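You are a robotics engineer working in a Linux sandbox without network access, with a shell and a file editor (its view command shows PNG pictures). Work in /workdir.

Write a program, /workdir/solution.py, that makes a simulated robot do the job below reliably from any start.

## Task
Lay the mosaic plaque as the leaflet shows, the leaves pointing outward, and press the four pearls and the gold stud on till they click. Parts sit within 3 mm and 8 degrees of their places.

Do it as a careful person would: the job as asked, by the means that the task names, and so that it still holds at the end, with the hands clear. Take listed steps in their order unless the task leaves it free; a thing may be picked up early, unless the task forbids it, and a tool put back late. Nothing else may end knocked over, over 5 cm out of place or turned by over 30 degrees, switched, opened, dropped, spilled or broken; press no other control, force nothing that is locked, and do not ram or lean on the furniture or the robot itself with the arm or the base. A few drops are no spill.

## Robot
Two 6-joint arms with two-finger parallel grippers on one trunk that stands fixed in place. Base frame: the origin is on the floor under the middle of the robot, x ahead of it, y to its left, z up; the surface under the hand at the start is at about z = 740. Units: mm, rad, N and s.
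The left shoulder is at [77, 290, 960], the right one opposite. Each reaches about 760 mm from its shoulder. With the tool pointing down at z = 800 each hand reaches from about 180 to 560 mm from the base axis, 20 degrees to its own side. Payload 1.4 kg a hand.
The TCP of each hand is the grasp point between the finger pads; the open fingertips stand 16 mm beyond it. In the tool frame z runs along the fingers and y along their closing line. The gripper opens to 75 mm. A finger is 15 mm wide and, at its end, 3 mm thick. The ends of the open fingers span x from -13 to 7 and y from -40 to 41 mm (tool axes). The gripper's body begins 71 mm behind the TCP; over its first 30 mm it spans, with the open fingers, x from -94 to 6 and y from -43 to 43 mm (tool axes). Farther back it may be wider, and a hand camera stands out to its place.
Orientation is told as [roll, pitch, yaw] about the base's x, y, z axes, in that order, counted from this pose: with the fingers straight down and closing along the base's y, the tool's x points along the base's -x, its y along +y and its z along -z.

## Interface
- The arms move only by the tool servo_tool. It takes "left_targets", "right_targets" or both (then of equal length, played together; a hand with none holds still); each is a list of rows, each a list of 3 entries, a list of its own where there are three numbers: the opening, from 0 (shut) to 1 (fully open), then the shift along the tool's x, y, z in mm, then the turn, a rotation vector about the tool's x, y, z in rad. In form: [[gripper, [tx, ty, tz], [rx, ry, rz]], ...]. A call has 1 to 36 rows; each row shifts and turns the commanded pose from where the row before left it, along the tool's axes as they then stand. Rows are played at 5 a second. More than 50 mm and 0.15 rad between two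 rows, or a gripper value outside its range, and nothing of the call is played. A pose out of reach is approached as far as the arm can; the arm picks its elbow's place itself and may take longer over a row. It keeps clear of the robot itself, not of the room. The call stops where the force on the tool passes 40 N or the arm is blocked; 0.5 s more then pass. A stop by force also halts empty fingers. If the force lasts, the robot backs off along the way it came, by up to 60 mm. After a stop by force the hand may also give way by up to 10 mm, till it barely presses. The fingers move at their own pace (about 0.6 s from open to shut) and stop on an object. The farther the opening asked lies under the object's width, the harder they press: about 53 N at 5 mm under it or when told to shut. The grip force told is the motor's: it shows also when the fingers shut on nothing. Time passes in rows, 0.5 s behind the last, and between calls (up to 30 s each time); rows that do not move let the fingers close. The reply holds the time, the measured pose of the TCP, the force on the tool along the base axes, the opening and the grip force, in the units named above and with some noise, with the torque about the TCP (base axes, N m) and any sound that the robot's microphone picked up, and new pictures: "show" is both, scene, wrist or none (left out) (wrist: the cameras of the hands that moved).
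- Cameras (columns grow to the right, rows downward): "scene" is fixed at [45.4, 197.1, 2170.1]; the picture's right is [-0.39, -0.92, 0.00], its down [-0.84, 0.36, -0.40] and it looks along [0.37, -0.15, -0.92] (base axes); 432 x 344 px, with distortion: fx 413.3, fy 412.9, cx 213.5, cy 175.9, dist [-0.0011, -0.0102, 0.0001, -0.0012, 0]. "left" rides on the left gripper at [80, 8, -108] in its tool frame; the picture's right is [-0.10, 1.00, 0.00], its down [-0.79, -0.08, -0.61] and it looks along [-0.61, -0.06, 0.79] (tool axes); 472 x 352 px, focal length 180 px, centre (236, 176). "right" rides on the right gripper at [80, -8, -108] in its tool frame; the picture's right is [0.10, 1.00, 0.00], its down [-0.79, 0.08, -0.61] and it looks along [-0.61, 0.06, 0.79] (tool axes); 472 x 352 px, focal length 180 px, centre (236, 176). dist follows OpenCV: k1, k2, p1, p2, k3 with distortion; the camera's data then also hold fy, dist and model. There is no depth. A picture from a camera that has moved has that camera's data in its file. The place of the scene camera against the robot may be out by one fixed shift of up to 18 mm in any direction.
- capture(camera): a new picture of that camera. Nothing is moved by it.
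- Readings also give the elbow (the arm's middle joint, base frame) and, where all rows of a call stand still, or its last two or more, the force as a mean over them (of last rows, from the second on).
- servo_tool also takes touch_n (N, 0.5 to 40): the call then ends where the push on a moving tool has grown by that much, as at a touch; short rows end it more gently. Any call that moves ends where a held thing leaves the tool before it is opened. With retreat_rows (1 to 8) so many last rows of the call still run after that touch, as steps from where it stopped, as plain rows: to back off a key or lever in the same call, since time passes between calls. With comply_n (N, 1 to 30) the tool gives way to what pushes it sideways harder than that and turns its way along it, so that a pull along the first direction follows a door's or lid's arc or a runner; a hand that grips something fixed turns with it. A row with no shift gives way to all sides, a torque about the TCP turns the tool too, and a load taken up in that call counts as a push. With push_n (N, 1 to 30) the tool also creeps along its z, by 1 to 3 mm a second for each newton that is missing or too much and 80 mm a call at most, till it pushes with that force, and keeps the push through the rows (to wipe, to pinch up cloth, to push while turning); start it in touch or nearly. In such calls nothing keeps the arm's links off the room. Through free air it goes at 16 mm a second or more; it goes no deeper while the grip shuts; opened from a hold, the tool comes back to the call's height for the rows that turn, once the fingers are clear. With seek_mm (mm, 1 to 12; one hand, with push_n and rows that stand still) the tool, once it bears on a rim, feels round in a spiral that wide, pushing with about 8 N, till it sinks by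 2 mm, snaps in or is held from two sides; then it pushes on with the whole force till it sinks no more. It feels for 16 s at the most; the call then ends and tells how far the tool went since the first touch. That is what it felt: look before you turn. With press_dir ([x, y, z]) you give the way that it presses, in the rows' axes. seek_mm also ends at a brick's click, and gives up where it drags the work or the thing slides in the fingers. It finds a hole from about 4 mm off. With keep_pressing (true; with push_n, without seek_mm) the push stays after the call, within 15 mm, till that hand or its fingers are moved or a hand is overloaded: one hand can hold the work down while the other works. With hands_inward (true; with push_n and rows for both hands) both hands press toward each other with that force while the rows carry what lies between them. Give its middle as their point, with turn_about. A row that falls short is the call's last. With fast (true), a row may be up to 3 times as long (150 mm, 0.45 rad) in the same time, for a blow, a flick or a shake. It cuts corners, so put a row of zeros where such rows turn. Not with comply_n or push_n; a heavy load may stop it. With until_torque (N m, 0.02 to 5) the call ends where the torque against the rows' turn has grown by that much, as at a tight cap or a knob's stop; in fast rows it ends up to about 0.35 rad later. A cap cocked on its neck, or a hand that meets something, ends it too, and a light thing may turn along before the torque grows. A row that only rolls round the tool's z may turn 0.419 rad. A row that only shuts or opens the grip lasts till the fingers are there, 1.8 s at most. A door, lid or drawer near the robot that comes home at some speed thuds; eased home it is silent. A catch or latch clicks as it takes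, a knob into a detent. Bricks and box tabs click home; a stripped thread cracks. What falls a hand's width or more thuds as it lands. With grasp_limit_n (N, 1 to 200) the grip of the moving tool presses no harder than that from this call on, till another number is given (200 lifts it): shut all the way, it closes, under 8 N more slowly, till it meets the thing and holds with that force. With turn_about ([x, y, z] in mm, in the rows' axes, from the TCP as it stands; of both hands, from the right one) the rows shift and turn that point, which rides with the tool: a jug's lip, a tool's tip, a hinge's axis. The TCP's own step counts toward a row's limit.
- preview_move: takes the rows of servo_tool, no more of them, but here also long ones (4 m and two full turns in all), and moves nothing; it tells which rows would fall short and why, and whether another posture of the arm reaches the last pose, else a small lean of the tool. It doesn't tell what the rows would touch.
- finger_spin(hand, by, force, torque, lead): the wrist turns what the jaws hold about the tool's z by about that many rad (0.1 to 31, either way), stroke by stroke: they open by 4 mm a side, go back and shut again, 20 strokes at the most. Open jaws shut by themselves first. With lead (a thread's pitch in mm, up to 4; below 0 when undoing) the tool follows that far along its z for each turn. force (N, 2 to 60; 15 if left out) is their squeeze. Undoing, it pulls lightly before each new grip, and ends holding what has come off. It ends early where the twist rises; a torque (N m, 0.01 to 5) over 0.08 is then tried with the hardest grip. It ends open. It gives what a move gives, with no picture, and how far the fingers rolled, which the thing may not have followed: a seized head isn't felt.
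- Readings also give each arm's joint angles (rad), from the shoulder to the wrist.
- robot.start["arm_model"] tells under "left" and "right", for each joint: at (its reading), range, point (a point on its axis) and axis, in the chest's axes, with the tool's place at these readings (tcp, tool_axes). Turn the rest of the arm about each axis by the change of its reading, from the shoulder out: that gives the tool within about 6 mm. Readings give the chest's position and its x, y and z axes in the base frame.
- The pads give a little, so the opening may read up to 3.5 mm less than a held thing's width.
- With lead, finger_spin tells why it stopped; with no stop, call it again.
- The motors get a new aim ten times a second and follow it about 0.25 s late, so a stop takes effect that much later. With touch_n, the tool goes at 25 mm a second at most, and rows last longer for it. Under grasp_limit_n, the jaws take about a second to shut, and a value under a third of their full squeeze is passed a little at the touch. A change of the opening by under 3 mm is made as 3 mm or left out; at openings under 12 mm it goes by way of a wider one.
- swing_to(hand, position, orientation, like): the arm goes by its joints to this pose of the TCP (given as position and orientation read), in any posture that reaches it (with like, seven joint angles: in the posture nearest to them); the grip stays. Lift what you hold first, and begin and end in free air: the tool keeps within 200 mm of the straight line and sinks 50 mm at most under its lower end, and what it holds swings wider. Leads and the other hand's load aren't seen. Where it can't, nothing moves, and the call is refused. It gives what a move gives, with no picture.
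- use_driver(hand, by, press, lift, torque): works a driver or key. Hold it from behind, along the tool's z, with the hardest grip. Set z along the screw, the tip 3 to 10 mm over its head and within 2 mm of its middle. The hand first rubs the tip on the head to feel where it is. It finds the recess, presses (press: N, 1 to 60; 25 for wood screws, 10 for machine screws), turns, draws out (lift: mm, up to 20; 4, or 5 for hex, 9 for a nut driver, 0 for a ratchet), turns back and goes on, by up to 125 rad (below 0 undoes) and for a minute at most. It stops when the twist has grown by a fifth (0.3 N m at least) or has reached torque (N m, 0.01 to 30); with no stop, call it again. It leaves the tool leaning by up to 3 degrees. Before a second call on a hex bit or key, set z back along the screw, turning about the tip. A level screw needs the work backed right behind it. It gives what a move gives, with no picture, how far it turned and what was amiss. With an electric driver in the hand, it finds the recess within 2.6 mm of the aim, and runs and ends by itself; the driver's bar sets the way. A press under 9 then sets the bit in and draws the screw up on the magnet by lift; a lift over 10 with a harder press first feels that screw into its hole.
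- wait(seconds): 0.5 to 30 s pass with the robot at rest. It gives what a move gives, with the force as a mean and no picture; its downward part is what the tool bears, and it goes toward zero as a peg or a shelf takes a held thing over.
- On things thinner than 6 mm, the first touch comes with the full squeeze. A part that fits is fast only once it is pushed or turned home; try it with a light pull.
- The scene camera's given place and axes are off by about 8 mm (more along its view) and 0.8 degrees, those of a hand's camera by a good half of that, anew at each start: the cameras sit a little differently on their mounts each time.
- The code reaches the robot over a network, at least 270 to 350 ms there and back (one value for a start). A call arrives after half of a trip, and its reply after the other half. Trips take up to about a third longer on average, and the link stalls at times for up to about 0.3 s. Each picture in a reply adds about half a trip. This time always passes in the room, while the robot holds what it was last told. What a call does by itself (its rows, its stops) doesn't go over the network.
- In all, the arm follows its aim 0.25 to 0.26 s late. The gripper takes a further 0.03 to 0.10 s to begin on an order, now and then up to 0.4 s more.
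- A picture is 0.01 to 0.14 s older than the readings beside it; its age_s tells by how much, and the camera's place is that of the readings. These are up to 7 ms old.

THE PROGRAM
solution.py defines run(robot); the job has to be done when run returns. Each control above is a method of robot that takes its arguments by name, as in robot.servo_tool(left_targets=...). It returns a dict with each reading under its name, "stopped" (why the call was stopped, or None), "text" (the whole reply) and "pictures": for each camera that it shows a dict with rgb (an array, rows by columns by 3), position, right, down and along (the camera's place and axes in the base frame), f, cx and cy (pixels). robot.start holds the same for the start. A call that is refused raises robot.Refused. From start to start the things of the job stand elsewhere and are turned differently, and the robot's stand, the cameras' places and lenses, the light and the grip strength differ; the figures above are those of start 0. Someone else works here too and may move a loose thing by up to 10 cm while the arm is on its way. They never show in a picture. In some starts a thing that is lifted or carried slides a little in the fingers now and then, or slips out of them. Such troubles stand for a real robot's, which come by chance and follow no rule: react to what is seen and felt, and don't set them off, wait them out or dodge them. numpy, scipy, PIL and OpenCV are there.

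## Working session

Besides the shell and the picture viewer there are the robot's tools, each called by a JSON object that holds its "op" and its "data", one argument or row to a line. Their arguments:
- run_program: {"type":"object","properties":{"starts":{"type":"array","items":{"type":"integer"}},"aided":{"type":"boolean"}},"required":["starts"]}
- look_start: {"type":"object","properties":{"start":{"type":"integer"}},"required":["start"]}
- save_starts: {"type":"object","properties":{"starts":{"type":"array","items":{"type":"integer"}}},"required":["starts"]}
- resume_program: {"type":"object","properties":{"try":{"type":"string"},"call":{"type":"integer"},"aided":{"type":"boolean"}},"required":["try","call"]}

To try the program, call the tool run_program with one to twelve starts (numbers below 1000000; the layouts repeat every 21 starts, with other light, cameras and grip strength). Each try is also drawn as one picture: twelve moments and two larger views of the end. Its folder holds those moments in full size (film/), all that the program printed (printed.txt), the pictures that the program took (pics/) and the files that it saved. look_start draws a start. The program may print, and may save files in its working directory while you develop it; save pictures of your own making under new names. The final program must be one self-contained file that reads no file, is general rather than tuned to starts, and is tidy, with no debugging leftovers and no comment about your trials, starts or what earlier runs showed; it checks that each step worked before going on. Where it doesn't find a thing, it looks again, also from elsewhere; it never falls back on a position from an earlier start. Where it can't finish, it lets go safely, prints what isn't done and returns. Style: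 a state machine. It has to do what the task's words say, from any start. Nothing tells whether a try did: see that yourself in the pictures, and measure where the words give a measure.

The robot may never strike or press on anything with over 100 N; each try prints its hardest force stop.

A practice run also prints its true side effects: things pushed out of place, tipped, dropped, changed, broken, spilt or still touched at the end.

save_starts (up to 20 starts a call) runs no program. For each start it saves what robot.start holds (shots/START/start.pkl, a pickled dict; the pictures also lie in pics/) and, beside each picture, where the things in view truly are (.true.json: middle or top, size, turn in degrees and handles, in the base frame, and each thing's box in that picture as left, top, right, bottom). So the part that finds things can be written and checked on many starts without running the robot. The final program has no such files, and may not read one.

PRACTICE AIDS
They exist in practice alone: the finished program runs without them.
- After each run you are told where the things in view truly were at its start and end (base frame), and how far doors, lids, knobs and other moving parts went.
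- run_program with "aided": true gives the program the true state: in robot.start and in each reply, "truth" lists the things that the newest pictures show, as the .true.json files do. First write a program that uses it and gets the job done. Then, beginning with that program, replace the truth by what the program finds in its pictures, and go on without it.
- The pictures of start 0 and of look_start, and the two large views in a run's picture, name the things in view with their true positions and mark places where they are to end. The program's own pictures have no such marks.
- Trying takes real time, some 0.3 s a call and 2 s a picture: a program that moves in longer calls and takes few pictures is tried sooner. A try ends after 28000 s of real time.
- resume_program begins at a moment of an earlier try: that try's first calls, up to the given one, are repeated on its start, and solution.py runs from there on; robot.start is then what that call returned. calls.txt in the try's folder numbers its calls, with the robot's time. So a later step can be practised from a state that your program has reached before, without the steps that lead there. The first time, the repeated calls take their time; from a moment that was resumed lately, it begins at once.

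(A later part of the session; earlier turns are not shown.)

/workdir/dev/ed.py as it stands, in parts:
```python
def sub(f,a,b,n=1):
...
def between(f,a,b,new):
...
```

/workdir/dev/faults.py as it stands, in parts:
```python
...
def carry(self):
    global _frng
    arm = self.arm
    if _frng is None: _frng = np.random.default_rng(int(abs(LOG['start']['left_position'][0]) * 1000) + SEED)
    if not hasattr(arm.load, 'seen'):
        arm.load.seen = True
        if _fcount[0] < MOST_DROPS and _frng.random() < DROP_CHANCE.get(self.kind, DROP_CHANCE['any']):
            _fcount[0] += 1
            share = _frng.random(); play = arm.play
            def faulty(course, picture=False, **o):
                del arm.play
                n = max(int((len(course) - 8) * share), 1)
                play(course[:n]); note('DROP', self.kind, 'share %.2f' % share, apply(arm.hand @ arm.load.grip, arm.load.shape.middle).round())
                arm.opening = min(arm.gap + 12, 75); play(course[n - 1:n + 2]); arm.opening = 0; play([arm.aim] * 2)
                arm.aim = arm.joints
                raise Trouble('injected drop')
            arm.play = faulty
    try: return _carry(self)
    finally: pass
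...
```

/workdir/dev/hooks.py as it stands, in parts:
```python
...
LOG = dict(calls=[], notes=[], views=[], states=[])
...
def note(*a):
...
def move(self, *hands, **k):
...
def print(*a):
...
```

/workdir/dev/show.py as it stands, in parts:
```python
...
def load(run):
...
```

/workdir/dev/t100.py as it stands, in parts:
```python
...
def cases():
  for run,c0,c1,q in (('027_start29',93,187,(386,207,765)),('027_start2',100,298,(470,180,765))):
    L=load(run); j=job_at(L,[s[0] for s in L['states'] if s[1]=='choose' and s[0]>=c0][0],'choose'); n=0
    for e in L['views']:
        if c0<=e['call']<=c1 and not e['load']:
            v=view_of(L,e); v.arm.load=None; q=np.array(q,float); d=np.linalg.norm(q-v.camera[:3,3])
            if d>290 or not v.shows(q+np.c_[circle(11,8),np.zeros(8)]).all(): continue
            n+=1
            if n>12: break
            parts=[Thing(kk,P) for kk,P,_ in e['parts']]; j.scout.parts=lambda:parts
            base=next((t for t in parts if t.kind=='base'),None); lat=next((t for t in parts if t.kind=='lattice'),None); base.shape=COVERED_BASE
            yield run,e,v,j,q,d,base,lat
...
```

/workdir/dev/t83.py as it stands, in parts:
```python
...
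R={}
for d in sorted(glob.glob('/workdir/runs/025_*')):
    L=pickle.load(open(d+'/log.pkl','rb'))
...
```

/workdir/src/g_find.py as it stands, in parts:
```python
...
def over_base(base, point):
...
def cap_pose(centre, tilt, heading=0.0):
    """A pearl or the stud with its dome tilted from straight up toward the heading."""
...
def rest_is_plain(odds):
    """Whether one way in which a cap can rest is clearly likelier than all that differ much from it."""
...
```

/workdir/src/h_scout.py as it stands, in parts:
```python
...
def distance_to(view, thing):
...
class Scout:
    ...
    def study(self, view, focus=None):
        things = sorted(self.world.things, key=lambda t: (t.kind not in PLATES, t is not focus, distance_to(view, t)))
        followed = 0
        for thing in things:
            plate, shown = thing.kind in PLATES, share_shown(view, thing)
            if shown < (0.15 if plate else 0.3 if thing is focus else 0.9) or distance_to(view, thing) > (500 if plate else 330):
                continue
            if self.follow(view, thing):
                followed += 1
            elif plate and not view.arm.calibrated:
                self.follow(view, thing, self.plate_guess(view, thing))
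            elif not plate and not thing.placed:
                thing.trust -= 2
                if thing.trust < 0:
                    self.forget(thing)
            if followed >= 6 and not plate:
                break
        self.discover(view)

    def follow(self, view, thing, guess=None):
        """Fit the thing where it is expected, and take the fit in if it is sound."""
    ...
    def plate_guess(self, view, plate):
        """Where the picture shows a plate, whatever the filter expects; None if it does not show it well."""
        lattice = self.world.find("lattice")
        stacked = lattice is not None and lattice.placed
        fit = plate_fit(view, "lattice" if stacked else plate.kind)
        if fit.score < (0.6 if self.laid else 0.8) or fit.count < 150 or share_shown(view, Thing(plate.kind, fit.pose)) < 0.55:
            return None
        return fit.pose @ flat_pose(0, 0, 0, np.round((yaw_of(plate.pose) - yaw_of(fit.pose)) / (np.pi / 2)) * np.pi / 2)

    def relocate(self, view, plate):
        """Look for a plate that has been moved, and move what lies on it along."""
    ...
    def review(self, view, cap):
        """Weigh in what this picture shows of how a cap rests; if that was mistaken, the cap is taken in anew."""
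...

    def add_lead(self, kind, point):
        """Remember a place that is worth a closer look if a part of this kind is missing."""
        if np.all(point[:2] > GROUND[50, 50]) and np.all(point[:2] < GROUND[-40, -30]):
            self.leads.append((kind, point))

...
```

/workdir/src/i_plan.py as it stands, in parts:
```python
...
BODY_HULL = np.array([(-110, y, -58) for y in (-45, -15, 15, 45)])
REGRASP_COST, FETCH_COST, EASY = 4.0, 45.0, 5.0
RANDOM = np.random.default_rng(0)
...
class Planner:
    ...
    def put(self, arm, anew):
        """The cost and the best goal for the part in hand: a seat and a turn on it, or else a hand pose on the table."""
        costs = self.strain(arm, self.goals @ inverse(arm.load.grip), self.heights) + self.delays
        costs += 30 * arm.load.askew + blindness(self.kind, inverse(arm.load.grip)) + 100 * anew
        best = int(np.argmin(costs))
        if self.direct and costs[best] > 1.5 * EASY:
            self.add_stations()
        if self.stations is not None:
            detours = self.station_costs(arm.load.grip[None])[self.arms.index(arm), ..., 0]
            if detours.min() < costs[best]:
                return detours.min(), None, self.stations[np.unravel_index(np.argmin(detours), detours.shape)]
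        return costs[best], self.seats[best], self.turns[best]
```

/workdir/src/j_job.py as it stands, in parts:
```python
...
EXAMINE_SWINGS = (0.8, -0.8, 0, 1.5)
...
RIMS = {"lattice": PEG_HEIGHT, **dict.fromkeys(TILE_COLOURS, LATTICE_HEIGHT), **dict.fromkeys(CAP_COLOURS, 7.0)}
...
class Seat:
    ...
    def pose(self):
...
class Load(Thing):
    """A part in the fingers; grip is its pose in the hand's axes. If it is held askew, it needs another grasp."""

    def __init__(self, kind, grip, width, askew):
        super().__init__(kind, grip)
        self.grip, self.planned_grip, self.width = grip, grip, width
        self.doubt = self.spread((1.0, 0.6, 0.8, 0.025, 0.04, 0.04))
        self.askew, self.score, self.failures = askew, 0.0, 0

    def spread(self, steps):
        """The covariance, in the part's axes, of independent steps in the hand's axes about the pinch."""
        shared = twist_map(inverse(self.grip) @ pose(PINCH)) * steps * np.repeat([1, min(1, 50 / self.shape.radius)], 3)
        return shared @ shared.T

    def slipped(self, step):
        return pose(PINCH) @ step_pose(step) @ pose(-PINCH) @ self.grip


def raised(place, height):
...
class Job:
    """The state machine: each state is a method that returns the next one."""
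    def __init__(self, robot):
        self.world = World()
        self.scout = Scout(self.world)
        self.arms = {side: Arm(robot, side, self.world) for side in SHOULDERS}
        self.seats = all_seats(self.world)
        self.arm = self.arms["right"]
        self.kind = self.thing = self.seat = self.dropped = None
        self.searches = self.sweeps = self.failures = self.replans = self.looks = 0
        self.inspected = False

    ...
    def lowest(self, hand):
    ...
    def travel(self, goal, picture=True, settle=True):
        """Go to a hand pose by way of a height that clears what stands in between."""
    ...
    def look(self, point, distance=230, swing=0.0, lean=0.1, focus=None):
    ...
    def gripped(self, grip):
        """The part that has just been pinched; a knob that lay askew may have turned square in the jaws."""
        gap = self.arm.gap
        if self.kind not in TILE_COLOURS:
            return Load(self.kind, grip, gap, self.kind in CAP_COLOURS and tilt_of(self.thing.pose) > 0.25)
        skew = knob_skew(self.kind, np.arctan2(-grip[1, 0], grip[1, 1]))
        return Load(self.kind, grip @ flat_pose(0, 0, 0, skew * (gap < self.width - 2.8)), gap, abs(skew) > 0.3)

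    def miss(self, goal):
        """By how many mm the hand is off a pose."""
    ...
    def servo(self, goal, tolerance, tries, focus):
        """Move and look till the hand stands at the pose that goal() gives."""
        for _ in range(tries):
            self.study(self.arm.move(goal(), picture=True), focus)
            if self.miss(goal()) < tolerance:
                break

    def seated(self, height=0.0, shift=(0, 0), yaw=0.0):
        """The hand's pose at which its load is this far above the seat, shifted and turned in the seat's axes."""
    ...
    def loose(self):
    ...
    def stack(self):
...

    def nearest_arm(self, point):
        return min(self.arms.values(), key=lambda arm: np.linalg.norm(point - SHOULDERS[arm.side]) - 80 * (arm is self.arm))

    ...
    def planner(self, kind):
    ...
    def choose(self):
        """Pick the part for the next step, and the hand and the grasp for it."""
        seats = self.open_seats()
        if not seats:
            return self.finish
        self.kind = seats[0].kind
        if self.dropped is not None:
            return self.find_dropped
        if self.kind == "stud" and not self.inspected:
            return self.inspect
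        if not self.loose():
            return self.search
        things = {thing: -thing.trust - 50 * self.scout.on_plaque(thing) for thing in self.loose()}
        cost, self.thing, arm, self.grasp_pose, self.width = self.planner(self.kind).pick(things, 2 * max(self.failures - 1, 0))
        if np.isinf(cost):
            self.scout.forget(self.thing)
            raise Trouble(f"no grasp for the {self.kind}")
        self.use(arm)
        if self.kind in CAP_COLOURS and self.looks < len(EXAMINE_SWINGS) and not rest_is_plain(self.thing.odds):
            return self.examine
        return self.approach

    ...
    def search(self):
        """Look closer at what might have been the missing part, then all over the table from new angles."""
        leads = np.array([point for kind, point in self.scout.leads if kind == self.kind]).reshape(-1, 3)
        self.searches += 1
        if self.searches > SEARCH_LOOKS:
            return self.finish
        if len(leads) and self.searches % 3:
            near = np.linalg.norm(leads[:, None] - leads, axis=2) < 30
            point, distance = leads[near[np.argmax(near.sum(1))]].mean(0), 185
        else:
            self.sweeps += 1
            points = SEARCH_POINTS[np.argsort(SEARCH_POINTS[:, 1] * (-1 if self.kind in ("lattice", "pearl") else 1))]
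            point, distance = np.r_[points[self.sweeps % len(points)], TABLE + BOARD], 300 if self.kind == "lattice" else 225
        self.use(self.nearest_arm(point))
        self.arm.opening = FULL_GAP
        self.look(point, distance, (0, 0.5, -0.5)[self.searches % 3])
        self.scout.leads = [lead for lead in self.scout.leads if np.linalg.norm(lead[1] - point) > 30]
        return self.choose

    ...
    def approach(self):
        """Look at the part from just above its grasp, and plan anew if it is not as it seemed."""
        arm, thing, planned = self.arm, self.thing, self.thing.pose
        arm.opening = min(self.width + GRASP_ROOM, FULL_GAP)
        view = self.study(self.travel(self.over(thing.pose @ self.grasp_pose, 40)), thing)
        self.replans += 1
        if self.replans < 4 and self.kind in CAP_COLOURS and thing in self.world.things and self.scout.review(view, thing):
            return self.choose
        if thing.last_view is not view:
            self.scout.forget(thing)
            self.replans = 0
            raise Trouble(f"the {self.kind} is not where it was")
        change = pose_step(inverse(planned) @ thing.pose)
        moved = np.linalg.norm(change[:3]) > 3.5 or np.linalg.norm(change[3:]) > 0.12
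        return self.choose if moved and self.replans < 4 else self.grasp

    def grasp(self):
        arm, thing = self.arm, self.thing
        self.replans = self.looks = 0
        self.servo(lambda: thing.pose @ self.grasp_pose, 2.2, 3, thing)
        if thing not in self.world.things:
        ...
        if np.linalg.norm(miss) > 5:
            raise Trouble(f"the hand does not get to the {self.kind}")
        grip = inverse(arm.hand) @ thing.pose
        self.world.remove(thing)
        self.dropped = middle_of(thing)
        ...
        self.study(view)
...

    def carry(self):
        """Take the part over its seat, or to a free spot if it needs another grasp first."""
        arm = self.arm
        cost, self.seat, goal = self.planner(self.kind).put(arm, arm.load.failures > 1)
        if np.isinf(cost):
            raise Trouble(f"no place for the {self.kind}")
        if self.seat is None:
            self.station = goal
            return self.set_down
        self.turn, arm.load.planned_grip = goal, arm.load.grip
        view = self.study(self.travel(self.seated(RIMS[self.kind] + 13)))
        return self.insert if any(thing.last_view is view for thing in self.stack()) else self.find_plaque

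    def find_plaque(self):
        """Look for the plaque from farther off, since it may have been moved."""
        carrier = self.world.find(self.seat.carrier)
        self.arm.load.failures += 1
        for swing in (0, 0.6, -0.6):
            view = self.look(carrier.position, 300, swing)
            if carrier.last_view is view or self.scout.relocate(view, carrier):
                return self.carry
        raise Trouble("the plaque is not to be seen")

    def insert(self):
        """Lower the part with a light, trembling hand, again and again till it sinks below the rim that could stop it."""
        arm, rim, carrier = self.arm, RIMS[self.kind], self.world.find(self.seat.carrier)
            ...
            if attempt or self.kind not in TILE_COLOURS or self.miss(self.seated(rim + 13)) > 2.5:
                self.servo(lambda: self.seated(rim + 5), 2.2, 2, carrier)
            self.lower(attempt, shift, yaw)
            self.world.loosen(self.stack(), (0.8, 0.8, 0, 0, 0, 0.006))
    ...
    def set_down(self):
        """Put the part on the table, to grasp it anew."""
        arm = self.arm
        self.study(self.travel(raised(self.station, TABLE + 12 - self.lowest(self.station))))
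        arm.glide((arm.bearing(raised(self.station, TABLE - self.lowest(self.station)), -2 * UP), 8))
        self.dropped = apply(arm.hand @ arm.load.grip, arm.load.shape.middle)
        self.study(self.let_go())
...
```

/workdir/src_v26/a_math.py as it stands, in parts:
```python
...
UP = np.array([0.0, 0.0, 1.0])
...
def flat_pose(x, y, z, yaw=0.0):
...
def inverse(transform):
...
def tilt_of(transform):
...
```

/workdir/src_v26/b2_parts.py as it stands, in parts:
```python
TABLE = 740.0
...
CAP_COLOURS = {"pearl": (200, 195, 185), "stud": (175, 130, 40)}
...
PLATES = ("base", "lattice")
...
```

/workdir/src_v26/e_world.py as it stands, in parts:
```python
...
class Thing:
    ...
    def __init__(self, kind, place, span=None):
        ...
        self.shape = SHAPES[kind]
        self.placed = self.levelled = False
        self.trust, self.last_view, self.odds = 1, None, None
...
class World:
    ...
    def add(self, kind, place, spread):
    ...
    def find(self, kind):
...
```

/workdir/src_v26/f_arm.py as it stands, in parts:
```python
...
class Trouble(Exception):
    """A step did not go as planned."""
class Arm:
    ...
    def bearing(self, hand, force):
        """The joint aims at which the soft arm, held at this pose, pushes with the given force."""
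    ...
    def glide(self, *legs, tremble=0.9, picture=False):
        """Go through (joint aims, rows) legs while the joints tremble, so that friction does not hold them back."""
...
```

```bash
cd /workdir && cat src/f_arm.py; sed -n 80,215p src/e_world.py
```

```text
# ---------------------------------------------------------------------------
# Moving an arm. A "hand" pose is the true pose of the tool, as the filter knows it.
# ---------------------------------------------------------------------------

FULL_GAP = 75.0
PINCH = np.array([1.0, 0, 12])
ROWS_PER_CALL = 36
LEAST_RADIUS = 260.0
# The robot's own stand, and the points of a hand that have to stay clear of it.
STAND_FRONT, STAND_TOP = 206.0, 915.0
HAND_HULL = np.array([(0, 28, 10), (0, -28, 10), (80, 0, -108), (-94, 43, -80), (-94, -43, -80), (0, 43, -75), (0, -43, -75)])
JOINT_STIFFNESS = np.array([62, 62, 62, 17, 10, 10.0])
# A fading shake of all joints leaves them in the middle of their friction's play.
PLAY = np.array([0.006, 0.016, -0.02, 0.01, 0.008, 0.008])
SHAKE = np.outer([1.5, -1.2, 1, -0.8, 0.6, -0.4, 0, 0], PLAY)
BODY_ROW = 230
WOOD = np.array([195, 170, 130.0])


class Trouble(Exception):
    """A step did not go as planned."""


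class Arm:
    def __init__(self, robot, side, world):
        self.robot, self.side, self.world = robot, side, world
        self.mount = MOUNTS[side]
        self.opening = FULL_GAP
        self.load = None
        self.calibrated, self.front = False, STAND_FRONT
        self.tints, self.finger_views = [], []
        self.heard = ""
        self.take(robot.start)
        self.aim = self.joints

    def take(self, reply):
        self.reply = reply
        self.joints = joints_for(self.side, read_tool(reply, self.side))
        self.gap = reply[self.side + "_finger_gap"]
        self.force = np.array(reply[self.side + "_ft_force"])
        self.heard += " " + str(reply.get("heard", ""))

    def hand_at(self, joints):
        return self.world.camera(self.side, joints) @ inverse(self.mount)

    @property
    def hand(self):
        return self.hand_at(self.joints)

    def joints_for(self, hand):
        return self.world.joints(self.side, hand @ self.mount)

    def clearance(self, hands):
        points = apply_each(hands, HAND_HULL)
        return np.maximum(points[..., 0] - self.front, points[..., 2] - STAND_TOP).min(-1)

    def room(self, hands):
        """How much the joints have to spare at each hand pose; below 0 if it is too far off or too near the robot."""
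        points = apply_each(hands, np.array([(0, 0, 0), (0, 0, -150)]))
        radius = np.linalg.norm(points[..., :2] - SHOULDERS[self.side][:2], axis=-1).min(-1)
        joints = self.world.rough_joints(self.side, hands @ self.mount)
        straight = np.fmin(joints[..., 2] - self.world.elbows(self.side)[1][0], joint_room(joints))
        return np.minimum(straight, np.minimum(radius - LEAST_RADIUS, self.clearance(hands)) / 100)

    def polar(self, hand):
        """Bearing and radius from the shoulder, height, and roll, pitch and yaw against that bearing."""
        x, y, z = hand[:3, 3] - SHOULDERS[self.side]
        bearing = np.arctan2(y, x)
        angles = Rotation.from_matrix(rotation(-UP * bearing) @ hand[:3, :3] @ DOWN_AXES).as_euler("xyz")
        return np.r_[bearing, np.hypot(x, y), z, angles]

    def from_polar(self, values):
        turn = rotation(UP * values[0])
        return pose(SHOULDERS[self.side] + turn @ (values[1], 0, values[2]),
                    turn @ Rotation.from_euler("xyz", values[3:]).as_matrix() @ DOWN_AXES)

    def course(self, *hands, pace=22.0):
        """Joint aims that sweep from one hand pose to the next, easing in and out of each."""
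        course = [self.aim]
        for hand in hands:
            start, goal = course[-1], self.joints_for(hand)
            if joint_room(goal) < -0.1:
                raise Trouble(f"the {self.side} arm does not reach {hand[:3, 3].round()}")
            ends = self.polar(self.hand_at(start)), self.polar(hand)
            stride = pose_step(inverse(self.hand_at(start)) @ hand)
            count = int(max(np.linalg.norm(stride[:3]), 300 * np.linalg.norm(stride[3:])) / pace) + 2
            for share in 0.5 - 0.5 * np.cos(np.linspace(0, np.pi, count + 1)[1:]):
                between = self.from_polar(ends[0] + share * (ends[1] - ends[0]))
                between[0, 3] += np.clip(-self.clearance(between), 0, 400 * share * (1 - share))
                joints = self.joints_for(between)
                course.append(joints if joint_room(joints) > -0.1 else start + share * (goal - start))
            course.append(goal)
        return course[1:]

    def play(self, course, picture=False, **options):
        """Play joint aims as rows of tool steps."""
        if not np.isfinite(course).all():
            raise Trouble(f"the {self.side} arm does not reach far enough")
        rows, aims = [], [self.aim]
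        for goal in course:
            start = aims[-1]
            stride = pose_step(inverse(tool_at(self.side, start)) @ tool_at(self.side, goal))
            count = int(max(np.linalg.norm(stride[:3]) / 42, np.linalg.norm(stride[3:]) / 0.13)) + 1
            aims += [start + (goal - start) * (k + 1) / count for k in range(count)]
        for before, after in zip(aims, aims[1:]):
            stride = pose_step(inverse(tool_at(self.side, before)) @ tool_at(self.side, after))
            rows.append([self.opening / FULL_GAP, stride[:3].tolist(), stride[3:].tolist()])
        for first in range(0, len(rows), ROWS_PER_CALL):
            show = "wrist" if picture and first + ROWS_PER_CALL >= len(rows) else "none"
            targets = {self.side + "_targets": rows[first:first + ROWS_PER_CALL]}
            try:
                self.take(self.robot.servo_tool(**targets, show=show, **options))
            except self.robot.Refused as refusal:
                raise Trouble(f"the {self.side} arm refused a move: {refusal}")
            if self.reply["stopped"] or "out of reach" in self.reply["text"]:
                self.aim = self.joints
                self.front += 6 * ("robot's body" in self.reply["text"])
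                raise Trouble(f"the {self.side} arm stopped: {self.reply['stopped'] or 'out of reach'}")
        self.aim = aims[-1]

    def move(self, *hands, picture=False, settle=True):
        course = self.course(*hands)
        self.play(course + list(course[-1] + SHAKE if settle else []), picture)
        if settle:
            # Commands are relative, so the absolute aim is only known from where the arm comes to rest.
            miss = np.linalg.norm(pose_step(inverse(tool_at(self.side, self.aim)) @ tool_at(self.side, self.joints))[:3])
            self.aim = self.aim + np.interp(miss, (1.5, 5), (0.4, 0.85)) * (self.joints - self.aim)
        return self.view() if picture else None

    def bearing(self, hand, force):
        """The joint aims at which the soft arm, held at this pose, pushes with the given force."""
        joints = self.joints_for(hand)
        _, points, axes = arm_chain(self.side, joints)
        return joints + np.cross(axes, apply(hand, PINCH) - points[:6]) @ force / 1000 / JOINT_STIFFNESS

    def glide(self, *legs, tremble=0.9, picture=False):
        """Go through (joint aims, rows) legs while the joints tremble, so that friction does not hold them back."""
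        course = [self.aim]
        for goal, count in legs:
            course += list(np.linspace(course[-1], goal, count + 1)[1:])
        course += course[-1:] * 5
        swings = tremble * (-1.0) ** np.arange(len(course)) * np.minimum(np.arange(len(course))[::-1] - 1, 4).clip(0) / 4
        self.play(list(course + np.outer(swings, PLAY))[1:], picture)
        return self.view() if picture else None

    def grip(self, opening, hand=None, force=20):
        """Shut or open the fingers; if a pose is given, go there afterwards and look."""
        self.opening = float(np.clip(opening, 0, FULL_GAP))
        onward = [] if hand is None else self.course(hand)
        self.play([self.aim] * 3 + onward + onward[-1:], bool(onward), grasp_limit_n=force)
        return self.view() if onward else None

    def capture(self):
        self.play([self.aim], True)
        return self.view()

    def view(self):
        """The newest picture, balanced on the table's wood, with the hand masked."""
        picture = self.reply["pictures"][self.side]
        self.world.arrive(self.side, self.joints)
        pixels = picture["rgb"][:150:3, ::3].reshape(-1, 3) / WOOD
        wooden = pixels[(np.ptp(pixels, axis=1) < 0.16 * pixels.mean(1)) & (pixels.mean(1) > 0.62)]
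        if len(wooden) > 1500 or not self.tints:
            self.tints.append(np.median(wooden if len(wooden) else pixels, 0))
        view = View(picture, self.world.camera(self.side, self.joints), np.median(self.tints[:12], 0))
        view.arm, view.joints, view.gap = self, self.joints, self.gap
        self.mask_hand(view)
        return view

    def mask_hand(self, view):
        view.hidden[:] = 0
        view.hidden[BODY_ROW:] = 1
        for rings in view.pixels(apply(inverse(self.mount), finger_rings(view.gap))):
            for pair in zip(rings, rings[1:]):
                hull = cv2.convexHull(np.round(np.concatenate(pair) * 8).astype(np.int32))
                cv2.fillConvexPoly(view.hidden, hull, 1, shift=3)
        view.hidden = cv2.dilate(view.hidden, np.ones((3, 3), np.uint8))

    def find_fingers(self, view):
        """Measure how the camera sits on the hand, from the fingers' outline in all such pictures so far."""
        own = copy.copy(view)
        own.camera, own.hidden = MOUNTS[self.side], np.zeros_like(view.hidden)
        own.hidden[BODY_ROW:] = 1
        self.finger_views.append((own, finger_shape(view.gap)))
        fit = fit_pose(self.finger_views, np.eye(4), (3, 3, 3, 0.006, 0.006, 0.006), ((3, 16), (3, 9), (2, 6)) + COARSE[1:])
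        self.mount = inverse(fit.pose) @ MOUNTS[self.side]
        self.mask_hand(view)
        return fit
        return next((thing for thing in self.things if thing.kind == kind), None)

    def height_doubt(self, thing):
        up = thing.pose[2, :3]
        return np.sqrt(up @ self.covariance[np.ix_(thing.span[:3], thing.span[:3])] @ up)

    def loosen(self, things, spread):
        """Allow for the things having moved together by about this much, in the first one's axes."""
        span = np.concatenate([thing.span for thing in things])
        shared = np.concatenate([twist_map(inverse(thing.pose) @ things[0].pose) for thing in things]) * spread
        self.covariance[np.ix_(span, span)] += shared @ shared.T

    def tie(self, thing, carrier, offset, spread):
        """Take in that the thing sits on its carrier at the given offset."""
        rows = np.zeros((6, len(self.covariance)))
        rows[:, thing.span], rows[:, carrier.span] = np.eye(6), -twist_map(inverse(offset))
        information = np.diag(1 / np.square(spread))
        self.correct(rows, information, information @ pose_step(inverse(thing.pose) @ carrier.pose @ offset))

    def root(self, side):
        shoulder = pose(SHOULDERS[side])
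        return shoulder @ step_pose(self.errors[side][ROOT]) @ inverse(shoulder)

    def mount(self, side):
        return MOUNTS[side] @ step_pose(self.errors[side][MOUNT])

    def joint_errors(self, side, joints):
        errors = self.errors[side]
        return (errors[OFFSET] + errors[RIPPLE] + errors[FLEX] * gravity_torques(side, joints + errors[OFFSET])
                + errors[STRETCH] * stretch_of(joints[2]) * FOLDING)

    def camera(self, side, joints):
        return self.root(side) @ tool_at(side, joints + self.joint_errors(side, joints)) @ self.mount(side)

    def rough_joints(self, side, cameras):
        """The readings at which the camera stands at each of the given poses, leaving out the arm's sag and stretch."""
        return joints_for(side, inverse(self.root(side)) @ cameras @ inverse(self.mount(side))) - self.errors[side][OFFSET]

    def elbows(self, side):
        """The elbow's readings, as far as the arm's reach grows with them, and the angles that they stand for."""
        bent = ELBOWS + self.errors[side][STRETCH] * stretch_of(ELBOWS)
        first = np.argmax(np.diff(bent) > 0.25 * np.diff(ELBOWS))
        return ELBOWS[first:], bent[first:]

    def joints(self, side, camera):
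        joints = rough = self.rough_joints(side, camera)
        readings, bent = self.elbows(side)
        for _ in range(2):
            stretch = self.errors[side][STRETCH] * stretch_of(joints[2]) * FOLDING
            wanted = rough + self.errors[side][OFFSET] - self.joint_errors(side, joints) + stretch
            joints = wanted + (np.interp(wanted[2], bent, readings) - wanted[2]) * FOLDING
        return joints

    def arrive(self, side, joints):
        """The small errors that vary with posture are forgotten as the arm moves on."""
        kept = 0.93 * np.exp(-np.linalg.norm(joints - self.last_joints[side]) / 0.25)
        self.last_joints[side] = joints
        span = self.spans[side][RIPPLE]
        self.errors[side][RIPPLE] *= kept
        self.covariance[span] *= kept
        self.covariance[:, span] *= kept
        self.covariance[span, span] += (1 - kept ** 2) * ARM_SPREAD[RIPPLE] ** 2
        self.covariance[self.spans[side], self.spans[side]] += (0.004 * ARM_SPREAD) ** 2
        stretch = self.spans[side][STRETCH]
        self.covariance[stretch, stretch] += (1 - kept) * (0.003 + 0.15 * abs(self.errors[side][STRETCH])) ** 2

    def sensitivity(self, side, joints, place, thing=None):
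        """How a thing at this place seems to move, in its own axes, with each of the filter's errors."""
        _, points, axes = arm_chain(side, joints + self.joint_errors(side, joints))
        turns = np.c_[np.cross(points[:6], axes), axes].T
        twists = np.c_[turns, twist_map(pose(SHOULDERS[side])), twist_map(self.camera(side, joints)),
                       turns * gravity_torques(side, joints + self.errors[side][OFFSET]), turns,
                       turns @ FOLDING * stretch_of(joints[2])]
        result = np.zeros((6, len(self.covariance)))
        result[:, self.spans[side]] = -twist_map(inverse(place)) @ twists
        if thing:
            result[:, thing.span] = np.eye(6)
        return result

    def doubt(self, side, joints, place, thing=None):
        """The covariance of a thing's pose as seen from a hand's camera."""
        rows = self.sensitivity(side, joints, place, thing)
        return rows @ self.covariance @ rows.T

    def correct(self, rows, information, pull):
        """Take in a measurement of rows @ errors, given by its information matrix and vector."""
        cross = self.covariance @ rows.T
        gain = cross @ np.linalg.inv(np.eye(len(rows)) + information @ rows @ cross)
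        self.covariance -= gain @ information @ cross.T
        self.covariance = (self.covariance + self.covariance.T) / 2
        self.shift(gain @ pull)

    def shift(self, change):
        for side, span in self.spans.items():
            self.errors[side] += change[span]
        for thing in self.things:
            thing.pose = thing.pose @ step_pose(change[thing.span])

    def observe(self, side, joints, thing, fit, noise):
        """Take in a fit made with the camera where the filter has it; noise covers the fit's bias."""
        seen = inverse(self.camera(side, joints)) @ fit.pose
        soften = np.linalg.inv(np.eye(6) + fit.information @ noise)
        information, pull = soften @ fit.information, soften @ fit.pull
        change = np.zeros(len(self.covariance))
        for last in (False, False, True):
            rows = self.sensitivity(side, joints, thing.pose, thing)
            rest = pose_step(inverse(thing.pose) @ self.camera(side, joints) @ seen) + rows @ change
            self.shift(-change)
            if last:
                return self.correct(rows, information, information @ rest + pull)
            cross = self.covariance @ rows.T
            change = cross @ np.linalg.solve(np.eye(6) + information @ rows @ cross, information @ rest + pull)
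            self.shift(change)

    def observe_mount(self, side, mount, spread):
        rows = np.eye(len(self.covariance))[self.spans[side][MOUNT]]
        information = np.diag(1 / np.square(spread))
        self.correct(rows, information, information @ pose_step(inverse(self.mount(side)) @ mount))

    def level(self, thing, height):
        """Take in that the thing stands flat, or a cap lies on its side or its dome, on ground of the given height."""
        axes = thing.pose[:3, :3]
        rows = np.zeros((3, len(self.covariance)))
        rows[2, thing.span[:3]] = axes[2]
        if thing.lying:
            rows[0, thing.span[3:]] = -axes[2, 1], axes[2, 0], 0
            rest = -axes[2, 2], 0, height + CAP_RADII[thing.kind] - thing.position[2]
        else:
            rows[:2, thing.span[3:]] = axes[:2]
            rest = *np.cross(axes[:, 2] * axes[2, 2], UP)[:2], height + CAP_HEIGHT * (axes[2, 2] < 0) - thing.position[2]
        information = np.diag(1 / np.square([0.002, 0.002, 0.3]))
        self.correct(rows, information, information @ rest)
```

```bash
cd /workdir/dev && cat > t102.py <<'E'
from show import *
for d in sorted(glob.glob('/workdir/runs/025_*')):
    L=load(d.split('/')[-1]); n=0; bad=[]
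    for e in L['views']:
        if e['state'] in('insert','carry') and e['load']:
            lat=e['load'][0]=='lattice'; n+=1
            if not any(f for k,P,f in e['parts'] if k in PLATES) and L['states'][[s[0]<e['call'] for s in L['states']].index(False)][1]!='set_down': bad.append((e['call'],e['state'],e['load'][0]))
    print(d[-7:],n,bad)
E
python3 t102.py; sed -i 's/(386,207,765)/(402,222,765)/' t100.py; python3 t100.py | head -12
```

```text
start24 48 []
start25 67 []
start27 96 []
start29 70 [(217, 'insert', 'leaf'), (219, 'insert', 'leaf'), (221, 'insert', 'leaf')]
start31 47 []
start32 72 [(133, 'insert', 'daisy')]
start34 43 []
start36 46 []
start38 46 []
start40 49 []
start43 47 []
start54 45 []
027_start29 95 recover 200 [403. 222. 766.] 0.38 n28 k0
027_start29 96 find_dropped 194 [402. 222. 766.] 0.29 n16 k0
027_start29 97 find_dropped 215 [401. 220. 766.] 0.32 n18 k0
027_start29 98 find_dropped 238 [404. 223. 766.] 0.63 n42 k8
027_start29 104 search 185 [403. 222. 766.] 0.27 n12 k0
027_start29 127 search 186 [403. 222. 766.] 0.35 n19 k0
027_start29 128 search 211 [404. 222. 766.] 0.50 n34 k3
027_start29 129 search 259 [402. 221. 766.] 0.60 n28 k7
027_start29 130 search 185 [403. 222. 766.] 0.26 n12 k0
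027_start29 150 search 185 [403. 222. 766.] 0.22 n10 k0
027_start29 152 examine 165
027_start29 153 examine 172
```

```bash
cd /workdir/dev && cat > p1.py <<'E'
from ed import *
sub('e_world.py',"self.placed = self.levelled = False","self.placed = self.levelled = self.presumed = False")
sub('h_scout.py',"""            if shown < (0.15 if plate else 0.3 if thing is focus else 0.9) or distance_to(view, thing) > (500 if plate else 330):
                continue
""","""            if (shown < (0.15 if plate else 0.3 if thing is focus else 0.9) or thing.presumed
                    or distance_to(view, thing) > (500 if plate else 330)):
                continue
""")
sub('h_scout.py',"""                self.follow(view, thing, self.plate_guess(view, thing))
""","""                if not self.follow(view, thing, self.plate_guess(view, thing)):
                    self.relocate(view, thing)
""")
sub('h_scout.py',"fit.count < 150 or share_shown","fit.count < 110 or share_shown")
sub('h_scout.py',"    def add_lead(",'''    def presume(self, point):
        """Take in a pearl by its place alone, since its outline does not show among the lattice's white bars."""
        self.world.add("pearl", cap_pose(point + 3.5 * UP, 0), 0.001).presumed = True

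    def add_lead(''')
sub('j_job.py','''    """A part in the fingers; grip is its pose in the hand's axes. If it is held askew, it needs another grasp."""

    def __init__(self, kind, grip, width, askew):
        super().__init__(kind, grip)
        self.grip, self.planned_grip, self.width = grip, grip, width
''','''    """A part in the fingers; grip is its pose in the hand's axes. If it is held askew, it needs another grasp."""

    def __init__(self, kind, grip, width, askew):
        super().__init__(kind, grip)
        self.grip, self.planned_grip, self.width = grip, grip, width
''')
sub('j_job.py',"self.kind in CAP_COLOURS and tilt_of(self.thing.pose) > 0.25)","self.thing.presumed or (self.kind in CAP_COLOURS and tilt_of(self.thing.pose) > 0.25))")
sub('j_job.py','''        for _ in range(tries):
            self.study(self.arm.move(goal(), picture=True), focus)
            if self.miss(goal()) < tolerance:
                break
''','''        for _ in range(tries):
            view = self.study(self.arm.move(goal(), picture=True), focus)
            if self.miss(goal()) < tolerance:
                break
        return view
''')
sub('j_job.py',"    def nearest_arm(",'''    def shows_plaque(self, view):
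        return any(thing.last_view is view for thing in self.stack())

    def nearest_arm(''')
sub('j_job.py',"""        if self.kind in CAP_COLOURS and self.looks < len(EXAMINE_SWINGS) and not rest_is_plain(self.thing.odds):""",
"""        if self.thing.odds is not None and self.looks < len(EXAMINE_SWINGS) and not rest_is_plain(self.thing.odds):""")
sub('j_job.py',"""        self.look(point, distance, (0, 0.5, -0.5)[self.searches % 3])
        self.scout.leads = [lead for lead in self.scout.leads if np.linalg.norm(lead[1] - point) > 30]
""","""        known = len(self.scout.leads)
        self.look(point, distance, (0, 0.5, -0.5)[self.searches % 3])
        again = [lead for kind, lead in self.scout.leads[known:] if kind == "pearl" and np.linalg.norm(lead - point) < 10]
        if again and self.kind == "pearl" and over_base(self.world.find("base"), point) and not self.loose():
            self.scout.presume((point + again[0]) / 2)
        self.scout.leads = [lead for lead in self.scout.leads if np.linalg.norm(lead[1] - point) > 30]
""")
sub('j_job.py',"""        if self.replans < 4 and self.kind in CAP_COLOURS and thing in self.world.things and self.scout.review(view, thing):
            return self.choose
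        if thing.last_view is not view:
""","""        if self.replans < 4 and thing.odds is not None and thing in self.world.things and self.scout.review(view, thing):
            return self.choose
        if thing.last_view is not view and not thing.presumed:
""")
sub('j_job.py',"""        grip = inverse(arm.hand) @ thing.pose
""","""        self.station, grip = arm.hand, inverse(arm.hand) @ thing.pose
""")
between('j_job.py','    def carry(self):','    def insert(self):','''    def carry(self):
        """Take the part over its seat; if it needs another grasp first, to a free spot or back to where it lay."""
        arm = self.arm
        cost, self.seat, goal = self.planner(self.kind).put(arm, arm.load.failures > 1)
        if cost >= HOPELESS:
            return self.set_down
        if self.seat is None:
            self.station = raised(goal, TABLE - self.lowest(goal))
            return self.set_down
        self.turn, arm.load.planned_grip = goal, arm.load.grip
        view = self.study(self.travel(self.seated(RIMS[self.kind] + 13)))
        return self.insert if self.shows_plaque(view) else self.find_plaque

    def find_plaque(self):
        """Look for the plaque from farther off, since it may have been moved."""
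        carrier = self.world.find(self.seat.carrier)
        self.arm.load.failures += 1
        for swing in (0, 0.6, -0.6):
            point = carrier.position + min(self.failures, 3) * RANDOM.normal(0, (25, 25, 0))
            view = self.look(point, 300, swing)
            if carrier.last_view is view or self.scout.relocate(view, carrier):
                return self.carry
        raise Trouble("the plaque is not to be seen")

''')
sub('j_job.py',"""                self.servo(lambda: self.seated(rim + 5), 2.2, 2, carrier)
""","""                view = self.servo(lambda: self.seated(rim + 5), 2.2, 2, carrier)
                if not attempt and not self.shows_plaque(view):
                    return self.find_plaque
""")
sub('j_job.py','''        """Put the part on the table, to grasp it anew."""
        arm = self.arm
        self.study(self.travel(raised(self.station, TABLE + 12 - self.lowest(self.station))))
        arm.glide((arm.bearing(raised(self.station, TABLE - self.lowest(self.station)), -2 * UP), 8))
''','''        """Put the part down, to grasp it anew."""
        arm = self.arm
        self.study(self.travel(raised(self.station, 12)))
        arm.glide((arm.bearing(self.station, -2 * UP), 8))
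''')
sub('i_plan.py',"REGRASP_COST, FETCH_COST, EASY = 4.0, 45.0, 5.0","EASY, REGRASP_COST, FETCH_COST, HOPELESS = 5.0, 4.0, 45.0, 1000.0")
sub('i_plan.py',"+ 100 * anew","+ HOPELESS * anew")
sub('j_job.py',"self.kind = self.thing = self.seat = self.dropped = None","self.kind = self.thing = self.seat = self.station = self.dropped = None")
E
python3 p1.py && cd .. && ./build.sh dev/hooks.py && grep -n "turn\b\|grasp_pose =\|self.width" src/j_job.py | head -20
```

```text
23:SLIPS = np.array([(x, 0, z, 0, turn, 0) for x in (-4, 0, 4) for z in (-2.5, 0, 2.5, 5) for turn in (-0.3, -0.15, 0, 0.15, 0.3)])
24:# A part is circled over its seat, out to these radii, till it drops in; later tries shift and turn it a little.
45:        return self.world.find(self.carrier).pose @ self.offset
54:    return seats + [Seat(world, "stud", "lattice", (0, 0, KNOB_HEIGHT), HEADINGS)]
62:        self.grip, self.planned_grip, self.width = grip, grip, width
69:        return shared @ shared.T
72:        return pose(PINCH) @ step_pose(step) @ pose(-PINCH) @ self.grip
76:    return pose(UP * height) @ place
92:    return hands[np.argmin(costs)]
116:            return state()
119:            return None if state == self.finish else self.recover
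131:        return min(low, apply(hand @ load.grip, load.shape.vertices)[:, 2].min()) if load else low
144:        return arm.move(*above, goal, picture=picture, settle=settle)
150:        return hands[np.argmax(arm.room(hands) > 0.02)]
158:        return view
161:        return self.study(self.travel(viewpoint(self.arm, point, distance, swing, lean)), focus)
164:        return self.arm.gap > 0.55 * self.arm.load.width
174:        return min(fits, key=lambda fit: fit.misfit)
197:            return
210:            return Load(self.kind, grip, gap, self.thing.presumed or (self.kind in CAP_COLOURS and tilt_of(self.thing.pose) > 0.25))
```

```bash
cd /workdir/dev && cat > p1.py <<'E'
from ed import *
sub('j_job.py',"        self.kind = self.thing = self.seat = self.station = self.dropped = None\n","        self.kind = self.thing = self.grasp_pose = self.width = None\n        self.seat = self.turn = self.station = self.dropped = None\n")
E
python3 p1.py; cat > faults2.py <<'E'


# ---- fault injection: the believed plaque is shifted, as if it had been moved; the lattice is put back once ----
_srng = None; _carry2 = Job.carry; _shifts = {}
def carry(self):
    global _srng
    if _srng is None:
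        _srng = np.random.default_rng(int(abs(LOG['start']['left_position'][0]) * 1000) + 5)
        _shifts.update(lattice=1, **{_srng.choice(['pearl', 'pegged', 'daisy']): 1, _srng.choice(['leaf', 'clover', 'stud']): 1})
        if _srng.random() < 0.5: self.arm.load.failures = 2; note('FAULT put back')
    if _shifts.pop(self.kind, 0):
        a = _srng.uniform(0, 6.28); d = _srng.uniform(25, 95); base = self.world.find('base')
        move = pose(base.position + (d * np.cos(a), d * np.sin(a), 0)) @ flat_pose(0, 0, 0, _srng.normal(0, 0.08)) @ pose(-base.position)
        for t in self.stack(): t.pose = move @ t.pose
        note('FAULT shift %.0f at %.0f' % (d, 57 * a))
    return _carry2(self)
Job.carry = carry
E
sed -i 's/share = _frng.random(); play/share = 0.7 + 0.3 * _frng.random(); play/; s/^SEED, MOST_DROPS, DROP_CHANCE = .*/SEED, MOST_DROPS, DROP_CHANCE = 3, 3, dict(any=0.0, lattice=0.0, pearl=0.5)/' faults.py; cd ..; ./build.sh dev/hooks.py dev/faults.py dev/faults2.py
```

```text
(no output)
```

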